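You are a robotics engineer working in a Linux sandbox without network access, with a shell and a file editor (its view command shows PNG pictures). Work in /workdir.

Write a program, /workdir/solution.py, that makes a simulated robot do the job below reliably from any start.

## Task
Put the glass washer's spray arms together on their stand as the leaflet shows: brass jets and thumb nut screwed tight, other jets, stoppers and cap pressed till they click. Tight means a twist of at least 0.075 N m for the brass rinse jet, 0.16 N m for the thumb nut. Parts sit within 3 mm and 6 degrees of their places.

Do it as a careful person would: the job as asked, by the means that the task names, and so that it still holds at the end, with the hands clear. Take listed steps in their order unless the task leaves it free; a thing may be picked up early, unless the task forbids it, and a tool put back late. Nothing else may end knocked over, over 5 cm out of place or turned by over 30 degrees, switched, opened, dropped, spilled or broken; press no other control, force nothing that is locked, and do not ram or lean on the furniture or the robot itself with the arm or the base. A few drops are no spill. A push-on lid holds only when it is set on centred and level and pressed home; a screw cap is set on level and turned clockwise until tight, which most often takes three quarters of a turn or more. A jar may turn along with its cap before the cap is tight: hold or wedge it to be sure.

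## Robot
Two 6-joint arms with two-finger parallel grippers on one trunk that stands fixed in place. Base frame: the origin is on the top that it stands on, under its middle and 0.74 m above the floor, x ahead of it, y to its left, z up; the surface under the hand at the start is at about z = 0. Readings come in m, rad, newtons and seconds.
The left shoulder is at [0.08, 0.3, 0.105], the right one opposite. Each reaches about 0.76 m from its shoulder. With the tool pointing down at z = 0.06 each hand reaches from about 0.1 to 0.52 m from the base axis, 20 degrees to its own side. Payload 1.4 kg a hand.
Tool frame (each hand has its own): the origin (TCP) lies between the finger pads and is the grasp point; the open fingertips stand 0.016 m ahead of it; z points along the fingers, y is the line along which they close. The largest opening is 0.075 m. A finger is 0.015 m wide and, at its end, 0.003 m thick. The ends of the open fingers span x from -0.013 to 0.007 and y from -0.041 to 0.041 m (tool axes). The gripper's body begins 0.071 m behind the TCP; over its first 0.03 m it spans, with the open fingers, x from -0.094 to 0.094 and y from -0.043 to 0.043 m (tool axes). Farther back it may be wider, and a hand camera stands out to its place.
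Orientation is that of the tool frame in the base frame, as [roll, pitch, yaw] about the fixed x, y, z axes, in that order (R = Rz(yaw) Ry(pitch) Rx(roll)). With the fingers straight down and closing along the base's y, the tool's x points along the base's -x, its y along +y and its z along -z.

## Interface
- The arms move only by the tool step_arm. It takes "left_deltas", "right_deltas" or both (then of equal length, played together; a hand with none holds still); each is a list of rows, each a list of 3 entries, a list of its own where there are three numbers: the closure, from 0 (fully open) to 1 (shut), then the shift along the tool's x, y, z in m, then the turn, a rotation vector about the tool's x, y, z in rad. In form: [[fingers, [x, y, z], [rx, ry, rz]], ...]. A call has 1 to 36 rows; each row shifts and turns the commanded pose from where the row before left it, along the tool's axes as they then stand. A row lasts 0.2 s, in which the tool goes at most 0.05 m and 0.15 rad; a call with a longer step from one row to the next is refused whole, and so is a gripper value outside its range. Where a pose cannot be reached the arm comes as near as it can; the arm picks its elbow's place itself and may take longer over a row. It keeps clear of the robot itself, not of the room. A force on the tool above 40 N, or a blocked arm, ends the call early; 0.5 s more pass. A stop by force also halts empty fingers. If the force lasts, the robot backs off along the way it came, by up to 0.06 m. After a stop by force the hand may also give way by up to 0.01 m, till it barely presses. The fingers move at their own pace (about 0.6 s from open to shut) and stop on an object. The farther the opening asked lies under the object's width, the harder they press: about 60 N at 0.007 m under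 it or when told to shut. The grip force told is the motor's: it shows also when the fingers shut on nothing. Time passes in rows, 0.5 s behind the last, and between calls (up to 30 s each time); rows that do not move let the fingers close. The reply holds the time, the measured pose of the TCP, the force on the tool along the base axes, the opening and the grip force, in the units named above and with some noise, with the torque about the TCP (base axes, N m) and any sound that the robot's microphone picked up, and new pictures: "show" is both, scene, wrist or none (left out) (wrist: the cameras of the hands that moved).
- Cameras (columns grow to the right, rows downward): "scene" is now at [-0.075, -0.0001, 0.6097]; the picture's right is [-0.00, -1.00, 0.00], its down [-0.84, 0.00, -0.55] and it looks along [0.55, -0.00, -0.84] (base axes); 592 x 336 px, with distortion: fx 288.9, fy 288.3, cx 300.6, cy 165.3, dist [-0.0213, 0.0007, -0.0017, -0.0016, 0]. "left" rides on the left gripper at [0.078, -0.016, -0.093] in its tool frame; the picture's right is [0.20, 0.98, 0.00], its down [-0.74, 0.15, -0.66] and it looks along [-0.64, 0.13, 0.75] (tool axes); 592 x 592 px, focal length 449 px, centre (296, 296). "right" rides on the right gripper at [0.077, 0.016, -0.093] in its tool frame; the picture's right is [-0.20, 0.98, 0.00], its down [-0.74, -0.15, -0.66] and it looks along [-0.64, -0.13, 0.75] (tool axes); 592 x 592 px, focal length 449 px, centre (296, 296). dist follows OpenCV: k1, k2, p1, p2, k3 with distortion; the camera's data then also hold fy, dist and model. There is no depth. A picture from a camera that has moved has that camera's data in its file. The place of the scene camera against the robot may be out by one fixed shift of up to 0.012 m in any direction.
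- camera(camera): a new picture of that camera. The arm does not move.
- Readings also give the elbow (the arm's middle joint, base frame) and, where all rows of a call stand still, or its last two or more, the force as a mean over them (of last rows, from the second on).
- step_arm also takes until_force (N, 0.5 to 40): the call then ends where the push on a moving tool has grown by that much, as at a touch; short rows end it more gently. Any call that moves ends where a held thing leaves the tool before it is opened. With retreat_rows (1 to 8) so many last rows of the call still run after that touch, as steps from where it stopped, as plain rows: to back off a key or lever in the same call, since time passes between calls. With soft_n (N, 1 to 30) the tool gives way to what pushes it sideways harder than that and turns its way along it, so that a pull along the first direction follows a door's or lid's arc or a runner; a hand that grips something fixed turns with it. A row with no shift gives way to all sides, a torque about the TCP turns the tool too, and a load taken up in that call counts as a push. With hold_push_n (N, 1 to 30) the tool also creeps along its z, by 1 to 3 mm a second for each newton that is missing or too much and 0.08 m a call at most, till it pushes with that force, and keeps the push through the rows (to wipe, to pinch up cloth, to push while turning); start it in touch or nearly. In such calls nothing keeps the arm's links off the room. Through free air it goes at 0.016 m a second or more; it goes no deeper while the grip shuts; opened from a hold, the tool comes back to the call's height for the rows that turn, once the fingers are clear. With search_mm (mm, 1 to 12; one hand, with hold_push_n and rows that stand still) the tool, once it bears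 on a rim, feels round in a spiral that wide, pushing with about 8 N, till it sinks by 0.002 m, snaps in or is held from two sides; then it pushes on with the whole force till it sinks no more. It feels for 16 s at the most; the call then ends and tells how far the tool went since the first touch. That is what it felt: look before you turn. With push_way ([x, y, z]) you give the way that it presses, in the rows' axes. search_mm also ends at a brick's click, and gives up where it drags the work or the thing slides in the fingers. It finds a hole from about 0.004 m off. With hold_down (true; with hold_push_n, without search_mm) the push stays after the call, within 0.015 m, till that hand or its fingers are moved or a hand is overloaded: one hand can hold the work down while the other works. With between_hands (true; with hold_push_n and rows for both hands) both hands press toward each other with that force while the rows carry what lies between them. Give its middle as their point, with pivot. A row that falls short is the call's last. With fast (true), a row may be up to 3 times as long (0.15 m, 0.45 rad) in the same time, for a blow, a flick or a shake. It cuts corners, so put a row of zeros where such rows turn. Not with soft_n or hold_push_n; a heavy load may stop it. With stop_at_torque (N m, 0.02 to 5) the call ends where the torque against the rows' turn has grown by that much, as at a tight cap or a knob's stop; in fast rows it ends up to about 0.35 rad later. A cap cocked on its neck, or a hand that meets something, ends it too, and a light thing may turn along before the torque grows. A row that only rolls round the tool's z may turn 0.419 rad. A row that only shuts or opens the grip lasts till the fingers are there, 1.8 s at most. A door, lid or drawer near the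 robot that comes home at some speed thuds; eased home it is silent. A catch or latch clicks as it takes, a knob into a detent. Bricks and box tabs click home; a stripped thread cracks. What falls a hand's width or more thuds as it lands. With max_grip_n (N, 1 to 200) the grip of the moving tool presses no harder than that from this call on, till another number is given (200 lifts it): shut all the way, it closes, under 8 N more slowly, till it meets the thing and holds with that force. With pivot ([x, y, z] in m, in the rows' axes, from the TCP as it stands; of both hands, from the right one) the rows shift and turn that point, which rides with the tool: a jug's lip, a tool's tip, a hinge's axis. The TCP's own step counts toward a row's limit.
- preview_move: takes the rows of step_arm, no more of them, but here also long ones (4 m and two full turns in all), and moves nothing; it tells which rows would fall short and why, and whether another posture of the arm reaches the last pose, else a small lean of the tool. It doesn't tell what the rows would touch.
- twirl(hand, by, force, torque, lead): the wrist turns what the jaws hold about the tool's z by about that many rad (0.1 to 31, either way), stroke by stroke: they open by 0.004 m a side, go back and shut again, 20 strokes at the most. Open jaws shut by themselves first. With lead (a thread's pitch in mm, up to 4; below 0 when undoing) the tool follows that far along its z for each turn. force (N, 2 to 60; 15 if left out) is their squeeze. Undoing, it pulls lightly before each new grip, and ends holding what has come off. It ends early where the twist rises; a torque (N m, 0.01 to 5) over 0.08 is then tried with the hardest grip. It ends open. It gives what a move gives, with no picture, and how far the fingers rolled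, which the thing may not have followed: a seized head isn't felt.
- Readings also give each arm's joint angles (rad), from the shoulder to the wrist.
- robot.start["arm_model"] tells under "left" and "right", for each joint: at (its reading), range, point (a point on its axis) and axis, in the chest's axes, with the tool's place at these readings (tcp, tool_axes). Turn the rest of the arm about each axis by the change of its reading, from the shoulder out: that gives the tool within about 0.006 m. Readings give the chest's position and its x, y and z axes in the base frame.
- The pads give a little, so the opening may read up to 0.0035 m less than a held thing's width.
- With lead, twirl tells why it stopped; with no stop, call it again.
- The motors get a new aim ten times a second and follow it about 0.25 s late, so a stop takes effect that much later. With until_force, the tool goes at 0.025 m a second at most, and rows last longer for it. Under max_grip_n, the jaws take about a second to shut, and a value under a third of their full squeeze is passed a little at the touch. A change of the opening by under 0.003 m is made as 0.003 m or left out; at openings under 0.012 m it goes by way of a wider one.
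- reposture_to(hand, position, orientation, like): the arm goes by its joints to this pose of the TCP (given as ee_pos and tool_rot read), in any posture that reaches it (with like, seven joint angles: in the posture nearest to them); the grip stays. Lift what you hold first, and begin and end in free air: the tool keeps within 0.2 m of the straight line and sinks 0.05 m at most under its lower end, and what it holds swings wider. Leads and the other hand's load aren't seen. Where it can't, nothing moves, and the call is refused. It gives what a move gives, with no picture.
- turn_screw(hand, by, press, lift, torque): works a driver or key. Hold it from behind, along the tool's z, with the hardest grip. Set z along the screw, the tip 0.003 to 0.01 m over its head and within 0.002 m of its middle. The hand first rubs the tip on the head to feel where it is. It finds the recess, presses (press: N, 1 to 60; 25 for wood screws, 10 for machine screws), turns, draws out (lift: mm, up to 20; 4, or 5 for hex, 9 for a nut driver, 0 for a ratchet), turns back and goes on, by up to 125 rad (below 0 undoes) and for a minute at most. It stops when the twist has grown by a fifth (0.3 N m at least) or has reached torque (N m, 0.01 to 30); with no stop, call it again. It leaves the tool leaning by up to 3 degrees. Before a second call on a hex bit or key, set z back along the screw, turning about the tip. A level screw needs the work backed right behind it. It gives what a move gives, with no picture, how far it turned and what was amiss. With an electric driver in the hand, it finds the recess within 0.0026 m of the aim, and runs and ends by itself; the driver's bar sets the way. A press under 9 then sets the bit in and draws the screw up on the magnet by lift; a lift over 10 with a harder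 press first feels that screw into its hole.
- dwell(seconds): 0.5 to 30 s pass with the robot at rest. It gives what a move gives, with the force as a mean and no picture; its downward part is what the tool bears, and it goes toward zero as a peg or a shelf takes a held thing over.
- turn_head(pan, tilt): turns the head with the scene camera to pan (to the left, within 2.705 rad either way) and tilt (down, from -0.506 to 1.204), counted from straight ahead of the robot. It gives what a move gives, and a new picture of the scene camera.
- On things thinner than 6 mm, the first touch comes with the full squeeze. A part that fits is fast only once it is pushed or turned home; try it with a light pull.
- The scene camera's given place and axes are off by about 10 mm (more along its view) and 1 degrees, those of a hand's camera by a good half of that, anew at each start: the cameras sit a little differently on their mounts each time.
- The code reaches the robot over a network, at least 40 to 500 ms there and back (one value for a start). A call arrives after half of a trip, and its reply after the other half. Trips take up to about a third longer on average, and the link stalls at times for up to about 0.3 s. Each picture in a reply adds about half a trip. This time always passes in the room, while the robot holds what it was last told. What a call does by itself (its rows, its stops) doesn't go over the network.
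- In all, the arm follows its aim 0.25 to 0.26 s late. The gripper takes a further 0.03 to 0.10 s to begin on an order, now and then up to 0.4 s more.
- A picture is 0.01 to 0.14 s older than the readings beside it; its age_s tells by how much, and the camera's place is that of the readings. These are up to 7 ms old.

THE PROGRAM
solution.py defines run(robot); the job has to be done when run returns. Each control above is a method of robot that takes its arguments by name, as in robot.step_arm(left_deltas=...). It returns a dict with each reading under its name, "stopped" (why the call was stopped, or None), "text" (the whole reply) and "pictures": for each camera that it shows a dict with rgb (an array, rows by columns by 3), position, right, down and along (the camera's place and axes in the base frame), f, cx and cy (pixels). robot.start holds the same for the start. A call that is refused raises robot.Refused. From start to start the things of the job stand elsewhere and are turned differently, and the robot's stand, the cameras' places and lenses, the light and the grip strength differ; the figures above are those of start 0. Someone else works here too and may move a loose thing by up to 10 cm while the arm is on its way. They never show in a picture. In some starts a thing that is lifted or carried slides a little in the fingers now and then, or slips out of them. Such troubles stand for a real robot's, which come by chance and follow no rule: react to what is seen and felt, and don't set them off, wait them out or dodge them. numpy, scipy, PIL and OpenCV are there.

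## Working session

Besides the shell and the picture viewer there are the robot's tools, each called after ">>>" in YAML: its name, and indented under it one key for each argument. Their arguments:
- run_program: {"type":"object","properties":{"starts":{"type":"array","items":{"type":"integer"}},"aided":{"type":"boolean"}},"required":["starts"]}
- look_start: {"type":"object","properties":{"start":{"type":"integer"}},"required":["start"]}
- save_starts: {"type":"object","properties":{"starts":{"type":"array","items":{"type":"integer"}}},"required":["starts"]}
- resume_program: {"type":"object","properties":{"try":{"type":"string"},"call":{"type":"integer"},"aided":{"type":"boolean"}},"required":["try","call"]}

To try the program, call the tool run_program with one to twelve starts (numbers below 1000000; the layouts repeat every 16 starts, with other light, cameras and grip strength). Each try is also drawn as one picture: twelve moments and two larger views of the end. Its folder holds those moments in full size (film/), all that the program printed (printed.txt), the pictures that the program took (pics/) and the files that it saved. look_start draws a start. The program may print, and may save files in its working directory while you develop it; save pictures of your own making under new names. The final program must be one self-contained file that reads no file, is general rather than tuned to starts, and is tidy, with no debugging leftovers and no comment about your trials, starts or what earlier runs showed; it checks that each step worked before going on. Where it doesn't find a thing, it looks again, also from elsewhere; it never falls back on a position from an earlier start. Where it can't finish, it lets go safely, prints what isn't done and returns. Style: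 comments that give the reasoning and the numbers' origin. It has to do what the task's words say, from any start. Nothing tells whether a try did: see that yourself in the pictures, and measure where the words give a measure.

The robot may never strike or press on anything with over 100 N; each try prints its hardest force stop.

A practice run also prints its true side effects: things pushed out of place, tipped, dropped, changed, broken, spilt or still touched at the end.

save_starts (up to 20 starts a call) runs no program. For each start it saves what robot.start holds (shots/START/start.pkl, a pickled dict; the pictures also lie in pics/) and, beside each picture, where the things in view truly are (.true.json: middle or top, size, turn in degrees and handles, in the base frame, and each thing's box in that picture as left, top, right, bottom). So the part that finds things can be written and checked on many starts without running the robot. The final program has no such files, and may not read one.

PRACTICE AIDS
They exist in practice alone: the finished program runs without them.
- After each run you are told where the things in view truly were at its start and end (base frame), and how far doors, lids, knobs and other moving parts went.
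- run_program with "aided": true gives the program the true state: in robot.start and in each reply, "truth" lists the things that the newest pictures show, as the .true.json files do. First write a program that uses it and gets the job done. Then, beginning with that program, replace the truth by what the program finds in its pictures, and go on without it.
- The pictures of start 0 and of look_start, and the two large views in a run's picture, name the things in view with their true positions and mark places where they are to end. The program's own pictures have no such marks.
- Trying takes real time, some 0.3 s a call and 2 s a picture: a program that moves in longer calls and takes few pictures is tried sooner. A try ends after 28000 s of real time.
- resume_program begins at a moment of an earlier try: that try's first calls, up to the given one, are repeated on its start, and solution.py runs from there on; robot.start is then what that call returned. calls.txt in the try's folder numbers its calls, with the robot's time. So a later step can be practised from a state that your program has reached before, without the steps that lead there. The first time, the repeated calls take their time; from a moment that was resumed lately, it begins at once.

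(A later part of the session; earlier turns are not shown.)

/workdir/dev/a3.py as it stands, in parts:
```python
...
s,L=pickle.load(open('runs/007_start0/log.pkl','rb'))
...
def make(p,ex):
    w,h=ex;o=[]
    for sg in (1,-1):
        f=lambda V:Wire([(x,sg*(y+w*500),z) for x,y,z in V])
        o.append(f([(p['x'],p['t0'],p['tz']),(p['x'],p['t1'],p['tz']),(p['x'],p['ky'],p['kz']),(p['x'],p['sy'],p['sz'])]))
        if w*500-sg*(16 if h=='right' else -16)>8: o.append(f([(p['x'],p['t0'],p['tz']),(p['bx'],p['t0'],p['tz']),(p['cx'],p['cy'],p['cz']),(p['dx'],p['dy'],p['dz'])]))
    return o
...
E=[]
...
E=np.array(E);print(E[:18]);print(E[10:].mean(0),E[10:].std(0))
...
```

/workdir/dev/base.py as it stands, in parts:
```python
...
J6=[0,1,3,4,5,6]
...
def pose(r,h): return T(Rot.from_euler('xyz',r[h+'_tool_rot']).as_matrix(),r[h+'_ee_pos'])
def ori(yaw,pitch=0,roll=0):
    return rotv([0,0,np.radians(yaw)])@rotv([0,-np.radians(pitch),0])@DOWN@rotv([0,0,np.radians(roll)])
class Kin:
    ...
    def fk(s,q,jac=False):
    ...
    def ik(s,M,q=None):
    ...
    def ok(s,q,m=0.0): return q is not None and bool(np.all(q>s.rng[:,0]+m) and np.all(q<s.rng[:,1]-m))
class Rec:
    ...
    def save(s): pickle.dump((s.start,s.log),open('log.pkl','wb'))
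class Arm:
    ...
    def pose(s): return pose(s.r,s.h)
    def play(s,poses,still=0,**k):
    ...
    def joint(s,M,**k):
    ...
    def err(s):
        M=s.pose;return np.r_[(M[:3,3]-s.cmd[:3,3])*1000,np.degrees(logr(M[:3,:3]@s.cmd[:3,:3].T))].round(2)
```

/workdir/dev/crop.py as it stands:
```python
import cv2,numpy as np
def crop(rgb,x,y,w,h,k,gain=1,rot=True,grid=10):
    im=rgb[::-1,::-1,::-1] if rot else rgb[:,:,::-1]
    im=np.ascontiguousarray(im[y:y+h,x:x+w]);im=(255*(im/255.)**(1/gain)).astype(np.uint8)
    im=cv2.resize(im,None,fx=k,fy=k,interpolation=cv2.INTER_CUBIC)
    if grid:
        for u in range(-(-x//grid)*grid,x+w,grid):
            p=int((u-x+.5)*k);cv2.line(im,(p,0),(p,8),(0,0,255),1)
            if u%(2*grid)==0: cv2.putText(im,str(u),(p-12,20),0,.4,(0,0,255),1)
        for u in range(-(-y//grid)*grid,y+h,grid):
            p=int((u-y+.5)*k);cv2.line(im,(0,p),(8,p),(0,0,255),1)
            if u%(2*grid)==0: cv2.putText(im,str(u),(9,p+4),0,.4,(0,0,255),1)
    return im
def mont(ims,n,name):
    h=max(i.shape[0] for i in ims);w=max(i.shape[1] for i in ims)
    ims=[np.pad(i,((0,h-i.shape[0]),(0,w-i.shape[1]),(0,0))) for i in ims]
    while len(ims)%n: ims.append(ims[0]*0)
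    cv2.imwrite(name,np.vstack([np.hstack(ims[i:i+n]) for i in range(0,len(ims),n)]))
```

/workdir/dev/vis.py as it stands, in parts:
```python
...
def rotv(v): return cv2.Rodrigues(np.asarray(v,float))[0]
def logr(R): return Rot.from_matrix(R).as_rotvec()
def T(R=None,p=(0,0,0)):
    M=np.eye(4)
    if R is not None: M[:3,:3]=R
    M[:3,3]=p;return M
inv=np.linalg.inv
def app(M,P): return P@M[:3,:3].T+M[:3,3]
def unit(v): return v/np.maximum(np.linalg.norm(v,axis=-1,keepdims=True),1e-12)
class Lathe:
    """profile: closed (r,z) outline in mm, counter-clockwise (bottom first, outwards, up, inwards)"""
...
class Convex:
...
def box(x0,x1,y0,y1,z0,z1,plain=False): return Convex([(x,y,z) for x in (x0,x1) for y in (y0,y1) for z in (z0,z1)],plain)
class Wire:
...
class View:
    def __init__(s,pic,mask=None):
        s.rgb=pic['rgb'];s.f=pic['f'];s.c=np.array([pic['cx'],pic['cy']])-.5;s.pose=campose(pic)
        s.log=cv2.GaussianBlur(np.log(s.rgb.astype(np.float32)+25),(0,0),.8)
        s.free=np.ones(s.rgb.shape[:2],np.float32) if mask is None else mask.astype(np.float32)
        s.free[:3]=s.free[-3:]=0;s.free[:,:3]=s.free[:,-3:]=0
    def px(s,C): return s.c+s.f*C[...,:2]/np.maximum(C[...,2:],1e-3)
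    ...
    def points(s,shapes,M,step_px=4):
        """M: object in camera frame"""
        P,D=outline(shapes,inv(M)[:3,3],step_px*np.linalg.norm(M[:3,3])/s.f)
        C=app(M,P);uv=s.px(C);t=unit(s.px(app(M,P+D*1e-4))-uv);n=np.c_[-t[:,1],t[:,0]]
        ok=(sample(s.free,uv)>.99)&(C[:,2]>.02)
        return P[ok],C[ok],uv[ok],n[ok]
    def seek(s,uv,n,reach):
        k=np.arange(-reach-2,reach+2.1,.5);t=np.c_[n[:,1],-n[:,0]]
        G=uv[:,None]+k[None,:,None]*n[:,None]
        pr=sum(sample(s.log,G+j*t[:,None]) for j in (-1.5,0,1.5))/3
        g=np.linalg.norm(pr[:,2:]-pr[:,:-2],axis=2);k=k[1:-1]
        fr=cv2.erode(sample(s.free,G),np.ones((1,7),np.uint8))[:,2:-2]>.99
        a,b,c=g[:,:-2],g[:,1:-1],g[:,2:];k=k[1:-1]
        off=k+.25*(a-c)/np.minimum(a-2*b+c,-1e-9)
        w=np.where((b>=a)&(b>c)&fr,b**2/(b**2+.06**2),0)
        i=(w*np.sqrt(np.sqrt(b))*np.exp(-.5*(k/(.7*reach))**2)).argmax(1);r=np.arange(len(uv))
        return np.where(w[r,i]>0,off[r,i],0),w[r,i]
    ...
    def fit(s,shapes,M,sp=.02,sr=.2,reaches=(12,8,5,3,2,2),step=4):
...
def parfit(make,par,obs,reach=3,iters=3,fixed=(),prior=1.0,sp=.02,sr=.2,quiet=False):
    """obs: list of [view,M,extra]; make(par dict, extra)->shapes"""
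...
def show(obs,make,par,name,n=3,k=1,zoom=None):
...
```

View /workdir/tmp/m1.png

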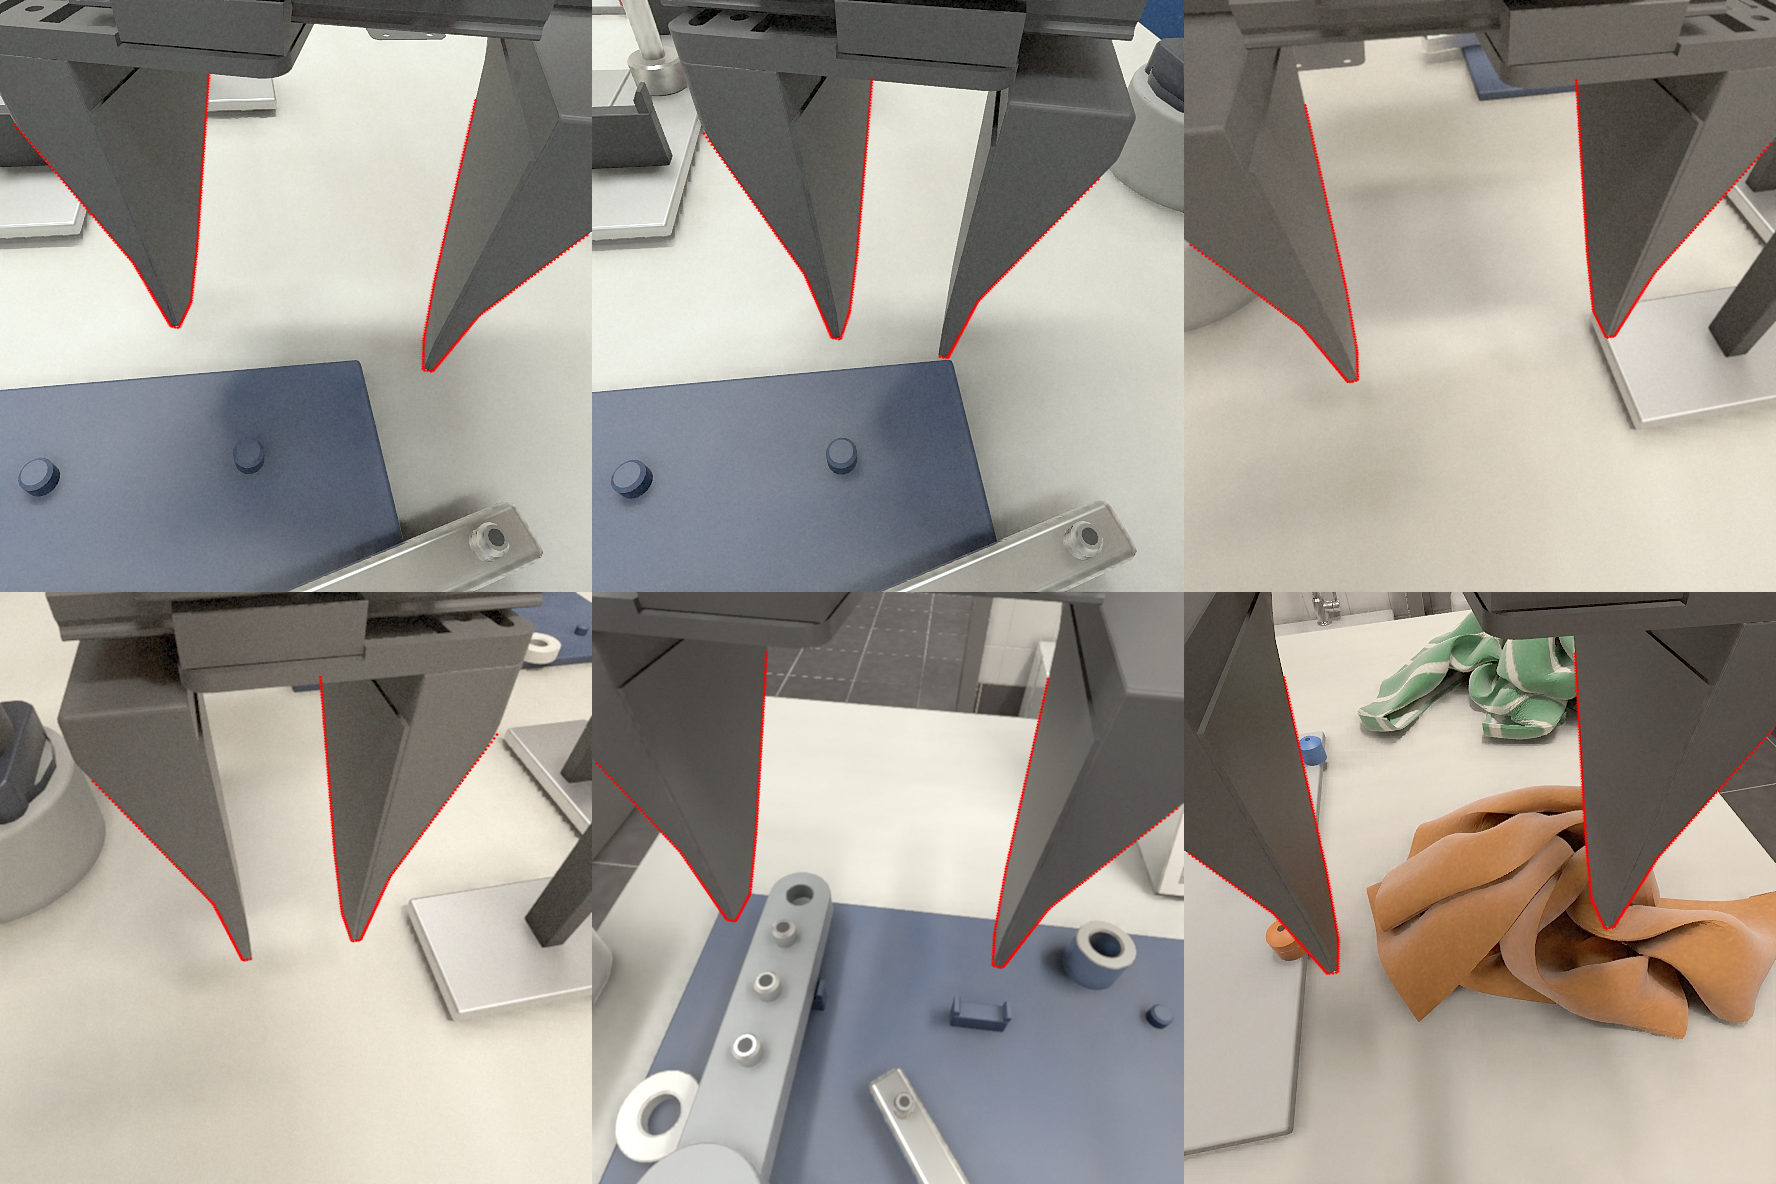

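```bash
cd /workdir; python3 - <<'E'
s=open('dev/vis.py').read()
s=s.replace("s.log=cv2.GaussianBlur(np.log(s.rgb.astype(np.float32)+25),(0,0),.8)","s.log=cv2.GaussianBlur(s.rgb.astype(np.float32),(0,0),.8)")
s=s.replace("g=np.linalg.norm(pr[:,2:]-pr[:,:-2],axis=2);k=k[1:-1]","g=np.linalg.norm(pr[:,2:]-pr[:,:-2],axis=2);k=k[1:-1];lev=pr.mean(2)[:,2:-2]+25")
s=s.replace("        w=np.where((b>=a)&(b>c)&fr,b**2/(b**2+.06**2),0)\n","        peak=(b>=a)&(b>c)&fr;b=b/lev;w=np.where(peak,b**2/(b**2+.06**2),0)\n")
open('dev/vis.py','w').write(s)
E
cat > dev/a4.py <<'E'
exec(open('dev/a3.py').read().split("obs=[]")[0])
from scipy.optimize import least_squares
from scipy.spatial import cKDTree
par=dict(t0=-0.02, t1=2.70, kz=-11.15, ky=7.42, sy=22.9, bx=-2.91, cx=-14, cz=4, dx=-51.42, dy=2.52, cy=0.07);fix=dict(x=8,tz=16,sz=-49,dz=-36)
G=[]
for ids in ((3,4,5,6),(13,14,15,16)):
    g=[]
    for i in ids:
        r=L[i-1][2];h=r['hand'];v=View(r['pictures'][h]);g.append((v,(r[h+'_width'],h)))
    G.append([g,inv(v.pose)@pose(r,h)])
for i in range(16):
    r=pickle.load(open(f'shots/{i}/start.pkl','rb'))
    for h in ('left','right'):
        v=View(r['pictures'][h]);G.append([[(v,(r[h+'_width'],h))],inv(v.pose)@pose(r,h)])
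X=[];meas=[]
for g in G:
    v,ex=g[0][0];best=max((v.fit(make({**par,**fix},ex),T(None,(dx,dy,0))@g[1],.005,.005) for dx in (-.006,0,.006) for dy in (-.006,0,.006)),key=lambda r:r[2])
    D=g[1]@inv(best[0]);X.append(np.r_[D[:3,3]*1000,np.degrees(logr(D[:3,:3]))]);m=[]
    for v,ex in g[0]:
        M=v.fit(make({**par,**fix},ex),best[0],.003,.005)[0]
        P,C,uv,n=v.points(make({**par,**fix},ex),M);d,w=v.seek(uv,n,2);m.append((uv+d[:,None]*n)[w>.7])
    meas.append(m)
def segd(q,U):
    a=np.vstack([u[:-1] for u in U]);b=np.vstack([u[1:] for u in U]);d=b-a
    t=np.clip(((q[:,None]-a)*d).sum(2)/(d*d).sum(1),0,1);e=q[:,None]-a-t[...,None]*d;j=(e*e).sum(2).argmin(1)
    e=e[np.arange(len(q)),j];u=unit(d)[j];return e[:,0]*u[:,1]-e[:,1]*u[:,0]
def res(x):
    p={**dict(zip(par,x)),**fix};o=[(x[:len(par)]-list(par.values()))*.05]
    for k,g in enumerate(G):
        d=x[len(par)+6*k:][:6];M=inv(T(rotv(np.radians(d[3:])),d[:3]/1000))@g[1];o.append(d/[4,4,4,.5,.5,.5]*.5)
        for (v,ex),q in zip(g[0],meas[k]): o.append(segd(q,[v.px(app(M,w.V)) for w in make(p,ex)]))
    return np.concatenate(o)
r=least_squares(res,np.r_[list(par.values()),np.ravel(X)],loss='soft_l1',f_scale=.3,max_nfev=12)
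print({k:round(float(v),2) for k,v in zip(par,r.x)},np.median(np.abs(r.fun)));E=r.x[len(par):].reshape(-1,6);print(E[:4],E[2:].mean(0),E[2:].std(0),np.abs(E).max(0))
E
time python3 dev/a4.py
```

```text
{'t0': 0.03, 't1': 2.8, 'kz': -11.16, 'ky': 7.58, 'sy': 23.28, 'bx': -2.96, 'cx': -15.57, 'cz': 2.42, 'dx': -50.83, 'dy': 2.49, 'cy': 0.11} 0.09464554991659727
[[ 2.75 -1.91 -5.55  0.26 -0.16  0.01]
 [ 0.89  0.1  -2.82 -0.06 -0.09 -0.12]
 [ 2.19 -1.85 -5.13  0.24 -0.28 -0.02]
 [ 1.09 -0.03 -3.2  -0.17 -0.2   0.01]] [-1.33 -0.99 -1.24  0.23 -0.02 -0.04] [3.07 2.86 5.42 0.43 0.39 0.4 ] [ 8.01  6.47 13.67  0.98  1.1   0.78]
real	1m27.653s
user	1m26.489s
sys	0m3.690s
```

```bash
cd /workdir
cat >> dev/vis.py <<'E'
FINGER=[[(x,y,z) for x0,y1,z in secs for x in (7,x0) for y in (0,y1)] for secs in ([(-4,2.8,16),(-29,7.6,-11.2)],[(-29,7.6,-11.2),(-64,23.3,-49),(-90,25,-72)])]
def fmask(v,X,w):
    m=np.ones(v.rgb.shape[:2],np.uint8)
    for sg in (1,-1):
        for V in FINGER:
            V=np.array(V)/1000;V[:,1]=sg*(V[:,1]+w/2)
            cv2.fillConvexPoly(m,cv2.convexHull(v.px(app(inv(X),V)).astype(np.int32)),0)
    V=np.array([(x,y,z) for x in (12,-94) for y in (-60,60) for z in (-60,-100)])/1000
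    cv2.fillConvexPoly(m,cv2.convexHull(v.px(app(inv(X),V)).astype(np.int32)),0)
    v.free*=cv2.erode(m,np.ones((7,7),np.uint8))
def fingers(w,h):
    o=[]
    for sg in (1,-1):
        f=lambda V:Wire([(x,sg*(y+w*500),z) for x,y,z in V])
        o.append(f([(7,0,16),(7,2.8,16),(7,7.58,-11.16),(7,23.28,-49)]))
        if w*500-sg*(16 if h=='right' else -16)>8: o.append(f([(7,0,16),(-3.96,0,16),(-16.57,.11,2.42),(-51.83,2.49,-36)]))
    return o
def mount(s,h):
    from base import pose
    v=View(s['pictures'][h]);N=inv(v.pose)@pose(s,h)
    best=max((v.fit(fingers(s[h+'_width'],h),T(None,(dx,dy,0))@N,.005,.005) for dx in (-.006,0,.006) for dy in (-.006,0,.006)),key=lambda r:r[2])
    return inv(best[0])
def hview(r,h,X):
    from base import pose
    v=View(r['pictures'][h]);fmask(v,X,r[h+'_width']);v.nom=v.pose;v.tool=pose(r,h);v.pose=v.tool@X;v.r=r;return v
def score(v,shapes,M,blur=0):
    P,C,uv,n=v.points(shapes,M,6)
    return (v.seek(uv,n,2)[1]).sum() if len(P) else 0
E
cat > dev/a5.py <<'E'
import pickle,sys;sys.path.insert(0,'dev')
from vis import *
np.set_printoptions(suppress=True,linewidth=200,precision=2)
par=dict(ww=28,th=9,cw=27,lo=92.5,lw=19.5,lt=4,ls=40,lz=50.5,li=15,hi=85,hz=107.5,hs=98,hb=93,hw=13,hn=9,pw=6,pt=5,sh=123,col=25,cr=15,sr=7,tr=4,tc=1,sc=1)
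def make(p,ex):
    g=type('G',(),p)
    o=[box(-145,145,-g.ww,g.ww,0,g.th),Lathe([(0,g.th),(g.cr,g.th),(g.cr,g.col),(g.sr,g.col),(g.sr,g.sh-g.sc),(g.sr-g.sc,g.sh),(g.tr,g.sh),(g.tr,148-g.tc),(g.tr-g.tc,148),(0,148)])]
    for s in (1,-1):
        o+=[box(-g.cw,g.cw,s*g.ww,s*135,0,g.th),box(s*g.lo-g.lt,s*g.lo+g.lt,-g.lw,g.lw,g.th,g.ls,True),box(-g.pw,g.pw,s*g.hi-g.pt,s*g.hi+g.pt,g.th,g.hb,True),box(-g.hw,g.hw,s*g.hi-g.pt,s*g.hi+g.pt,g.hb,g.hs,True)]
        for e in (1,-1):
            o.append(Convex([(s*g.lo+d*g.lt,e*y,z) for d in (1,-1) for y,z in ((g.li,g.ls),(g.lw,g.ls),(g.lw,g.lz),(g.lw-1,g.lz),(g.li,g.lz-5))],True))
            o.append(Convex([(e*x,s*g.hi+d*g.pt,z) for d in (1,-1) for x,z in ((g.hn,g.hs),(g.hw,g.hs),(g.hw,g.hz),(g.hw-1,g.hz),(g.hn,g.hz-5))],True))
    return o
if __name__=='__main__':
    s,L=pickle.load(open('runs/007_start0/log.pkl','rb'));X=mount(s,'right')
    S=T(rotv([0,0,-np.pi/2]),(.325,-.105,0));obs=[];sh=make(par,0)
    for l in L[18:]:
        v=hview(l[2],'right',X);tcp=v.tool[:3,3];R=rotv(np.radians([-2,2,1]));E=T(R,tcp-R@tcp+[-.002,-.009,-.003])
        M=inv(E@v.pose)@S
        best=max((v.fit(sh,T(rotv([dx,dy,0]))@M,.02,.1,reaches=(16,12,8,5,3,2),step=8) for dx,dy in ((0,0),(.03,0),(-.03,0),(0,.03),(0,-.03))),key=lambda r:r[2])
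        if best[2]>.4 and len(v.points(sh,best[0])[0])>150: obs.append([v,best[0],0])
    print(len(obs))
    par=parfit(make,par,obs[:20],3,2,prior=2);par=parfit(make,par,obs[:20],2,2,prior=2)
    for o in obs: o[1]=o[0].fit(make(par,0),o[1],reaches=(3,2,2))[0]
    show(obs[:6],make,par,'tmp/m1.png')
    pickle.dump((par,[(o[0].r['right_joint angles'],o[0].tool,o[0].nom,X,S@inv(o[1]),o[0].fit(make(par,0),o[1],reaches=(2,))[1:],o[0].r['right_wrist_force'],o[0].r['cmd']) for o in obs]),open('tmp/stand.pkl','wb'))
E
time python3 dev/a5.py
```

```text
38
0.594 ww=27.93, th=8.21, cw=27.07, lo=92.22, lw=19.91, lt=4.36, ls=38.83, lz=49.94, li=15.79, hi=85.20, hz=107.67, hs=97.16, hb=92.17, hw=13.14, hn=8.98, pw=7.01, pt=4.82, sh=123.42, col=25.74, cr=15.34, sr=6.96, tr=3.92, tc=1.05, sc=1.29 step 0.53
0.673 ww=27.78, th=7.95, cw=27.04, lo=92.17, lw=20.19, lt=4.49, ls=38.30, lz=49.62, li=16.03, hi=85.34, hz=107.60, hs=96.80, hb=91.85, hw=13.20, hn=8.95, pw=7.46, pt=4.72, sh=123.67, col=26.45, cr=15.48, sr=6.95, tr=3.89, tc=1.05, sc=1.46 step 0.38
real	1m5.378s
user	1m4.107s
sys	0m1.344s
```

View /workdir/tmp/m1.png

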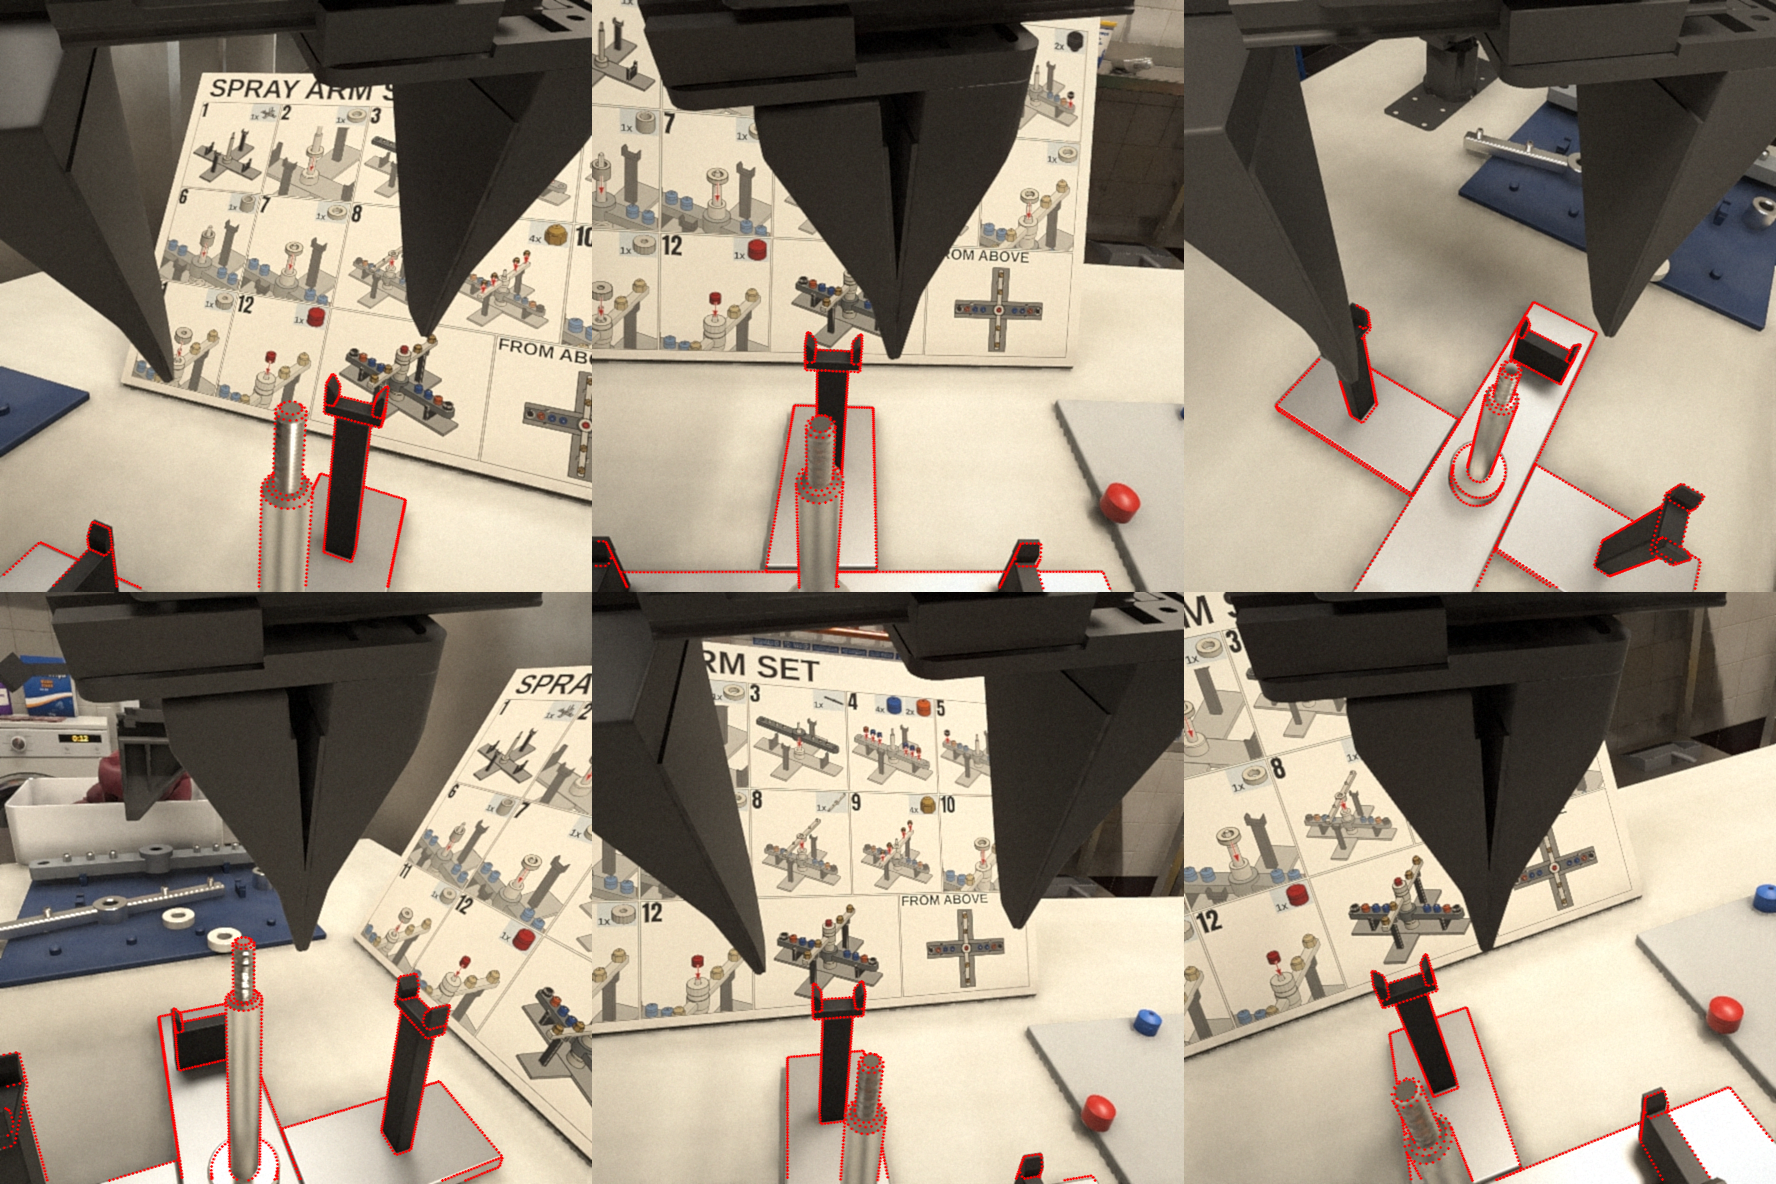

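```bash
cd /workdir; cat > dev/a6.py <<'E'
import pickle,sys;sys.path.insert(0,'dev')
from vis import *
from base import Kin,J6
np.set_printoptions(suppress=True,linewidth=200,precision=2)
s,L=pickle.load(open('runs/007_start0/log.pkl','rb'));k=Kin(s,'right')
par,D=pickle.load(open('tmp/stand.pkl','rb'));Q=[];E=[];DQ=[];FR=[];SC=[]
for q,tool,nom,X,C,(H,sc),F,cmd in D:
    q=k.ik(tool,np.array(q)[J6]);t=C@inv(X);e=np.r_[t[:3,3]-tool[:3,3],logr(t[:3,:3]@tool[:3,:3].T)]
    dq=k.ik(t,q)-q;Q.append(q);E.append(e);DQ.append(dq);FR.append(k.ik(cmd,q)-q);SC.append(sc)
Q,E,DQ,FR=map(np.array,(Q,E,DQ,FR))
for i in np.argsort(Q[:,5])[::2]: print(Q[i],E[i,:3]*1000,np.degrees(E[i,3:]),np.degrees(DQ[i]),round(SC[i],2))
print('nominal cam vs tool', np.std([(inv(d[1])@d[2])[:3,3]*1000 for d in D],0),np.mean([(inv(d[1])@d[2])[:3,3]*1000 for d in D],0))
im=np.full((1200,1500,3),255,np.uint8)
for j in range(6):
  for c,(A,nm) in enumerate([(Q[:,j],'q'),(FR[:,j],'fr'),(Q[:,5],'q6'),(Q[:,4],'q5'),(Q[:,1:4].sum(1),'pitch')]):
    y=np.degrees(DQ[:,j]);m=np.median(y);cv2.rectangle(im,(c*300,j*200),(c*300+299,j*200+199),(0,0,0));cv2.putText(im,f'{j} {nm} {m:.1f} [{A.min():.2f} {A.max():.2f}]',(c*300+5,j*200+15),0,.45,(0,0,0))
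    for a,b in zip(A,y): cv2.circle(im,(int(c*300+10+280*(a-A.min())/np.ptp(A)),int(j*200+100-(b-m)*40)),3,(200,0,0),-1)
cv2.imwrite('tmp/m1.png',im)
E
python3 dev/a6.py
```

```text
[ 0.84  0.06  1.49  1.44  1.66 -1.42] [ 5.5  -9.83 -3.58] [-3.1   2.77  1.07] [-2.08  2.59 -2.32  3.63 -0.27 -3.15] 0.7
[ 0.75  0.13  1.46  1.27  1.46 -0.84] [  4.69 -10.57  -4.95] [-2.86  2.43  1.05] [-1.72  2.64 -2.37  3.77 -0.17 -2.82] 0.72
[ 0.65  0.11  1.51  1.08  1.37 -0.71] [ 2.4  -8.04 -6.7 ] [-2.85  2.68  1.39] [-1.16  3.01 -2.97  4.36 -0.37 -2.67] 0.67
[ 0.38 -0.07  1.59  1.25  1.31 -0.55] [ 0.9  -5.06 -4.49] [-2.    3.05  1.5 ] [-0.7   3.19 -2.77  3.78 -0.02 -2.4 ] 0.66
[ 0.63  0.    1.53  1.17  1.32 -0.29] [ 2.34 -8.05 -6.46] [-2.74  2.43  1.19] [-1.16  2.75 -2.3   3.75 -0.17 -2.56] 0.71
[ 0.56  0.14  1.43  1.32  1.54 -0.14] [ 0.99 -7.6  -1.3 ] [-2.4   2.95  1.46] [-0.94  2.93 -3.28  4.18 -0.02 -2.45] 0.62
[ 0.69  0.14  1.38  1.31  1.53 -0.05] [  3.45 -10.43  -2.95] [-2.71  2.53  1.23] [-1.55  2.67 -2.83  3.94 -0.25 -2.81] 0.69
[ 0.72 -0.01  1.69  0.93  1.78  0.11] [ 2.12 -8.59 -7.16] [-3.18  2.67  1.35] [-1.29  2.36 -1.83  3.04 -0.68 -2.68] 0.72
[0.75 0.01 1.49 1.48 1.67 0.32] [  4.31 -10.51  -0.9 ] [-2.82  2.89  1.05] [-2.02  2.71 -2.41  3.42 -0.23 -3.08] 0.74
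[ 0.62 -0.26  1.83  1.18  1.6   0.38] [ 1.99 -9.84 -4.96] [-2.6   3.05  0.97] [-2.08  2.63 -1.56  2.85 -0.67 -3.  ] 0.71
[0.63 0.24 1.27 1.44 1.71 0.48] [ 0.84 -8.31 -2.15] [-2.64  2.41  1.31] [-0.8   2.35 -2.5   3.34  0.37 -2.23] 0.7
[ 0.74 -0.16  1.77  1.01  1.85  0.57] [ 1.67 -8.67 -7.78] [-3.28  2.77  1.36] [-1.5   2.24 -1.31  2.52 -0.81 -2.92] 0.66
[0.74 0.2  1.28 1.42 1.93 0.7 ] [  2.52 -10.42  -1.75] [-3.16  2.97  1.  ] [-1.44  2.66 -3.09  3.81 -0.14 -2.64] 0.78
[ 0.67 -0.18  1.77  1.15  1.72  0.74] [ 0.02 -8.97 -5.21] [-3.03  2.63  1.28] [-1.25  2.16 -1.46  2.84 -0.18 -2.68] 0.67
[0.61 0.18 1.35 1.45 1.82 0.83] [ 0.83 -7.89 -1.65] [-2.7   2.7   1.29] [-0.84  2.54 -2.7   3.35  0.38 -2.28] 0.72
[0.48 0.2  1.39 1.32 1.54 0.93] [ 0.05 -6.33 -2.36] [-2.1   3.06  1.27] [-0.75  3.13 -3.73  4.34  0.04 -2.07] 0.7
[ 0.94 -0.03  1.47  1.49  1.79  0.96] [  5.29 -12.47  -2.25] [-3.53  2.31  1.06] [-2.36  2.15 -1.86  3.19 -0.31 -3.49] 0.75
[ 0.82 -0.    1.5   1.29  2.03  1.07] [  3.15 -11.24  -5.03] [-3.55  2.67  0.86] [-1.8   2.04 -1.71  2.75 -0.37 -3.  ] 0.74
[0.76 0.18 1.32 1.46 1.86 1.37] [  2.75 -10.36  -2.96] [-3.11  2.84  0.85] [-1.53  2.73 -3.07  3.82 -0.01 -2.51] 0.7
nominal cam vs tool [0.25 0.2  0.18] [ 77.32  15.81 -93.75]
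```

View /workdir/tmp/m1.png

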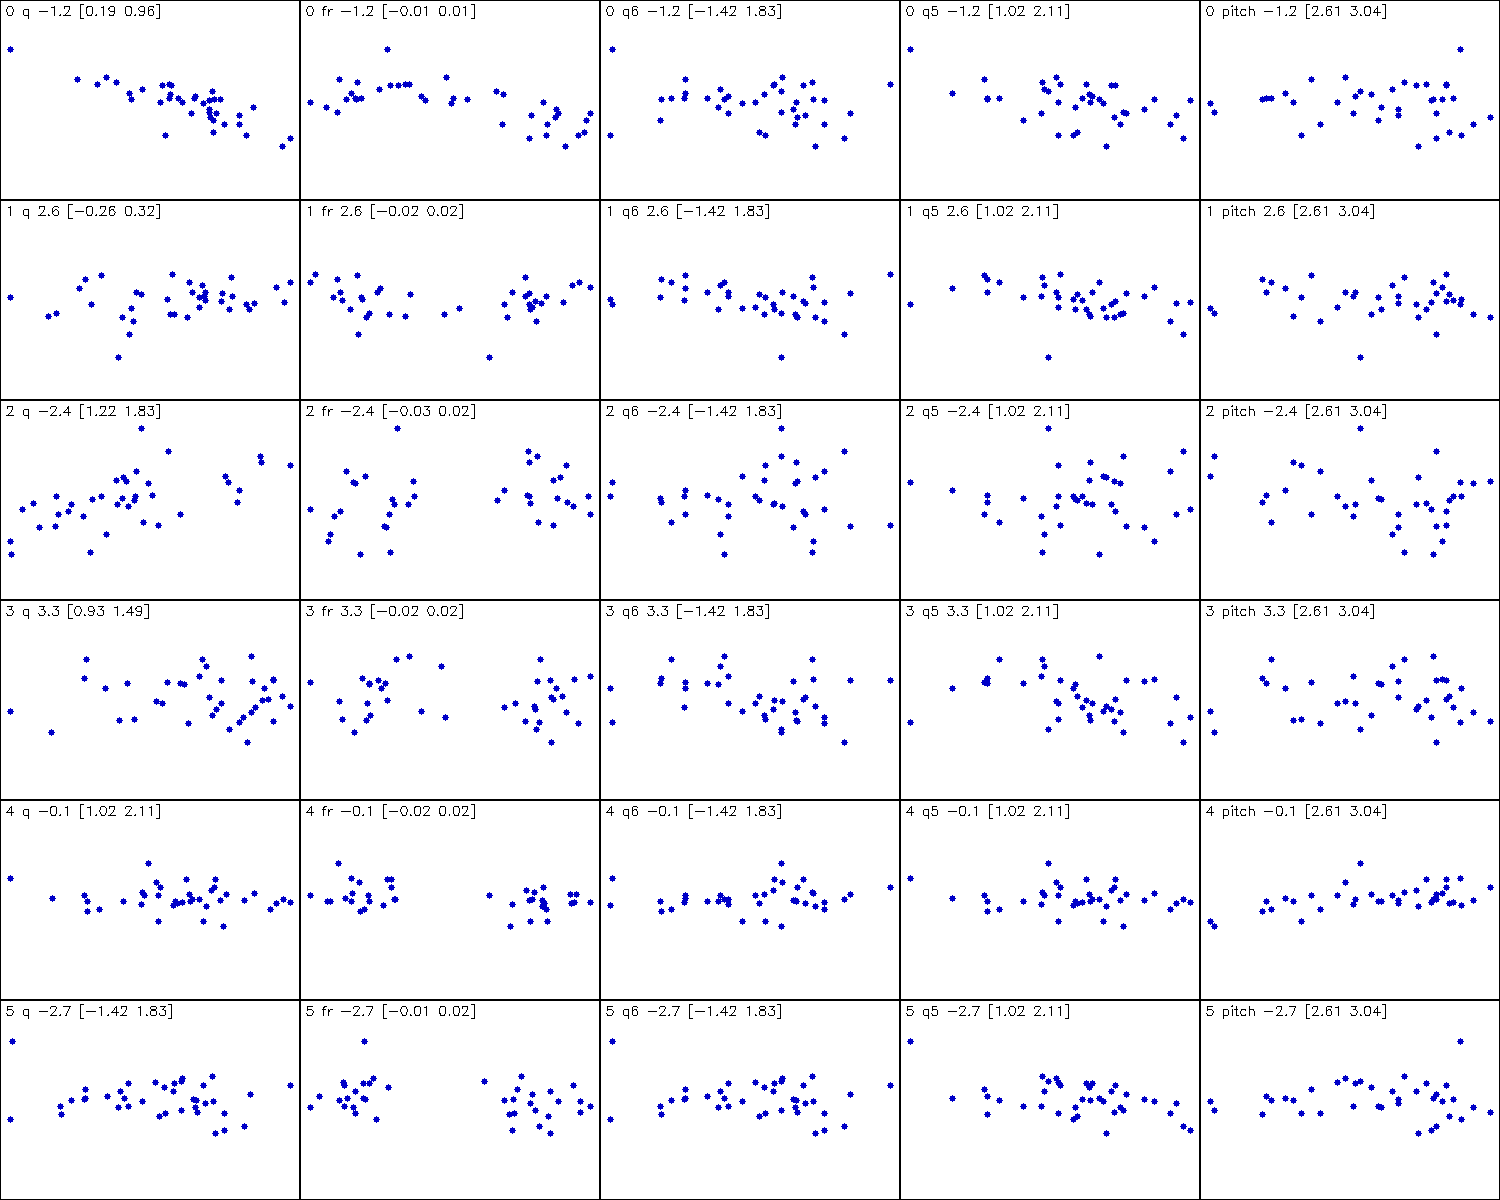

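```bash
cd /workdir; cat > dev/a7.py <<'E'
import pickle,sys;sys.path.insert(0,'dev')
from vis import *
from base import Kin,J6
np.set_printoptions(suppress=True,linewidth=200,precision=2)
s,L=pickle.load(open('runs/007_start0/log.pkl','rb'));k=Kin(s,'right')
par,D=pickle.load(open('tmp/stand.pkl','rb'))
def sk(v): return np.array([[0,-v[2],v[1]],[v[2],0,-v[0]],[-v[1],v[0],0]])
def feats(q,fr,opt):
    M=np.eye(4);Fs=[]
    for i in range(6):
        Fs.append((M[:3,:3],app(M,k.pt[i])));R=rotv(k.ax[i]*(q[i]-k.at[i]));M=M@T(R,k.pt[i]-R@k.pt[i])
    Tm,J=k.fk(q,True);p=Tm[:3,3];Fs.append((Tm[:3,:3],p));B=[]
    for i,(R,c) in enumerate(Fs):
        if 'geo' in opt or i in (0,6):
            B.append(np.vstack([R,0*R])*.002);B.append(np.vstack([-sk(p-c)@R,R])*.01)
    B.append(J*.02)
    if 'ecc' in opt: B+=[J*np.sin(q)*.02,J*np.cos(q)*.02]
    if 'ecc2' in opt: B+=[J*np.sin(2*q)*.005,J*np.cos(2*q)*.005]
    if 'fr' in opt: B.append(J*np.clip(fr/.01,-1,1)*.004)
    if 'sag' in opt:
        tau=np.zeros(6)
        for i,(m,c) in enumerate([(0,0),(1,(Fs[1][1]+Fs[2][1])/2),(1,(Fs[2][1]+Fs[3][1])/2),(.4,Fs[4][1]),(.4,Fs[5][1]),(.7,(Fs[5][1]+p)/2)]):
            for j in range(i+1):
                if m: tau[j]+=np.cross(c-Fs[j][1],[0,0,-9.8*m])@J[3:,j]
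        B.append(J*tau*[0,.002,.002,.01,.01,.01])
    return np.hstack(B)
Z=[]
for q,tool,nom,X,C,(H,sc),F,cmd in D:
    if 'usecam' in sys.argv: tool=nom@inv(T((inv(tool)@nom)[:3,:3],(.07732,.01581,-.09375)))
    q=k.ik(tool,np.array(q)[J6]);t=C@inv(X);e=np.r_[t[:3,3]-tool[:3,3],logr(t[:3,:3]@tool[:3,:3].T)]
    R=C[:3,:3];A=np.block([[R,-sk(t[:3,3]-[.325,-.105,0])@R],[0*R,R]])
    Z.append((q,k.ik(cmd,q)-q,e,A@inv(H)@A.T*4))
print('meas sd',np.median([np.sqrt(np.diag(z[3])) for z in Z],0)*([1000]*3+[57]*3))
for opt in (['geo'],['ecc'],['geo','fr'],['ecc','fr'],['geo','fr','sag'],['geo','fr','ecc'],['geo','fr','sag','ecc','ecc2']):
    Fm=[feats(q,fr,opt) for q,fr,e,S in Z];W=[inv(z[3]+np.diag([.0003]*3+[.001]*3)**2) for z in Z]
    H=np.eye(Fm[0].shape[1])+sum(f.T@w@f for f,w in zip(Fm,W));b=sum(f.T@w@z[2] for f,w,z in zip(Fm,W,Z))
    r=np.array([z[2]-f@np.linalg.solve(H-f.T@w@f,b-f.T@w@z[2]) for f,w,z in zip(Fm,W,Z)])*([1000]*3+[57]*3)
    print(opt,np.median(np.abs(r),0)*1.48,r.std(0))
    if opt==['geo','fr']: print(np.linalg.solve(H,b)[-6:]*.004*57)
E
python3 dev/a7.py; python3 dev/a7.py usecam
```

```text
meas sd [0.39 0.26 0.36 0.09 0.11 0.08]
['geo'] [0.71 0.79 0.62 0.12 0.25 0.25] [0.86 0.75 0.67 0.13 0.28 0.22]
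['ecc'] [0.69 0.88 0.72 0.16 0.19 0.24] [0.83 0.77 0.68 0.14 0.28 0.25]
['geo', 'fr'] [0.56 0.57 0.57 0.11 0.25 0.13] [0.76 0.55 0.55 0.1  0.26 0.17]
[-0.28 -0.11 -0.04 -0.03 -0.12 -0.05]
['ecc', 'fr'] [0.48 0.43 0.6  0.12 0.26 0.11] [0.74 0.57 0.56 0.11 0.26 0.17]
['geo', 'fr', 'sag'] [0.55 0.46 0.59 0.11 0.22 0.14] [0.74 0.57 0.56 0.09 0.25 0.17]
['geo', 'fr', 'ecc'] [0.59 0.49 0.57 0.12 0.26 0.1 ] [0.75 0.62 0.56 0.09 0.26 0.18]
['geo', 'fr', 'sag', 'ecc', 'ecc2'] [0.55 0.44 0.55 0.1  0.25 0.1 ] [0.72 0.65 0.57 0.08 0.26 0.19]
meas sd [0.39 0.26 0.36 0.09 0.11 0.08]
['geo'] [0.6  0.82 0.59 0.12 0.24 0.25] [0.84 0.74 0.68 0.13 0.28 0.22]
['ecc'] [0.73 0.86 0.64 0.16 0.2  0.24] [0.81 0.76 0.69 0.14 0.28 0.25]
['geo', 'fr'] [0.53 0.54 0.54 0.1  0.25 0.14] [0.75 0.49 0.57 0.1  0.26 0.18]
[-0.28 -0.1  -0.02 -0.02 -0.12 -0.04]
['ecc', 'fr'] [0.56 0.4  0.52 0.12 0.26 0.14] [0.72 0.51 0.58 0.1  0.26 0.18]
['geo', 'fr', 'sag'] [0.51 0.46 0.54 0.12 0.21 0.14] [0.73 0.5  0.58 0.09 0.25 0.17]
['geo', 'fr', 'ecc'] [0.51 0.47 0.52 0.11 0.24 0.13] [0.73 0.54 0.58 0.09 0.26 0.19]
['geo', 'fr', 'sag', 'ecc', 'ecc2'] [0.49 0.45 0.53 0.1  0.23 0.12] [0.71 0.56 0.59 0.08 0.26 0.2 ]
```

```bash
cd /workdir
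cat > solution.py <<'E'
import sys,time; sys.path.insert(0,'/workdir/dev')
from base import *
def run(robot):
    robot=Rec(robot)
    try: go(robot)
    finally: robot.save()
def go(robot):
    a=Arm(robot,'right');rng=np.random.default_rng(0);t0=time.time()
    a.joint(T(ori(0,0),[.3,-.45,.13]),still=3)
    D=np.array([.010,.016,.015,.010,.009,.010])
    res={}
    for i in range(60):
        while True:
            M=T(ori(rng.uniform(-90,40),rng.uniform(0,15)),[rng.uniform(.27,.38),rng.uniform(-.5,-.35),rng.uniform(.08,.14)])
            q=a.k.ik(M)
            if a.k.ok(q,.07): break
        a.joint(M)
        mode=i%6
        if mode==0: amps=[]
        if mode==1: amps=[(-1)**k*x for k,x in enumerate(np.linspace(2.2,.5,12))]
        if mode==2: amps=[(-1)**k*x for k,x in enumerate(np.linspace(3,.5,24))]
        if mode==3: amps=np.repeat([(-1)**k*x for k,x in enumerate(np.linspace(2,.7,12))],2)
        if mode==4: amps=[(-1)**k*x for k,x in enumerate(np.linspace(1.7,1,24))]
        if mode==5: amps=[(-1)**k*x for k,x in enumerate(np.linspace(4,1,12))]
        sg=np.array([1,1,-1,1,1,1])
        a.play([a.k.fk(q+D*sg*x) for x in amps]+[M])
        qm=a.k.ik(a.pose,a.q)
        res.setdefault(mode,[]).append(np.r_[(qm-q)*1000,a.err()[:3]])
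    for m,v in res.items(): print(m,np.mean(v,0).round(1),np.std(v,0).round(1))
    print(time.time()-t0,a.r['time'],len(robot.log))
E
```

```text
(no output)
```

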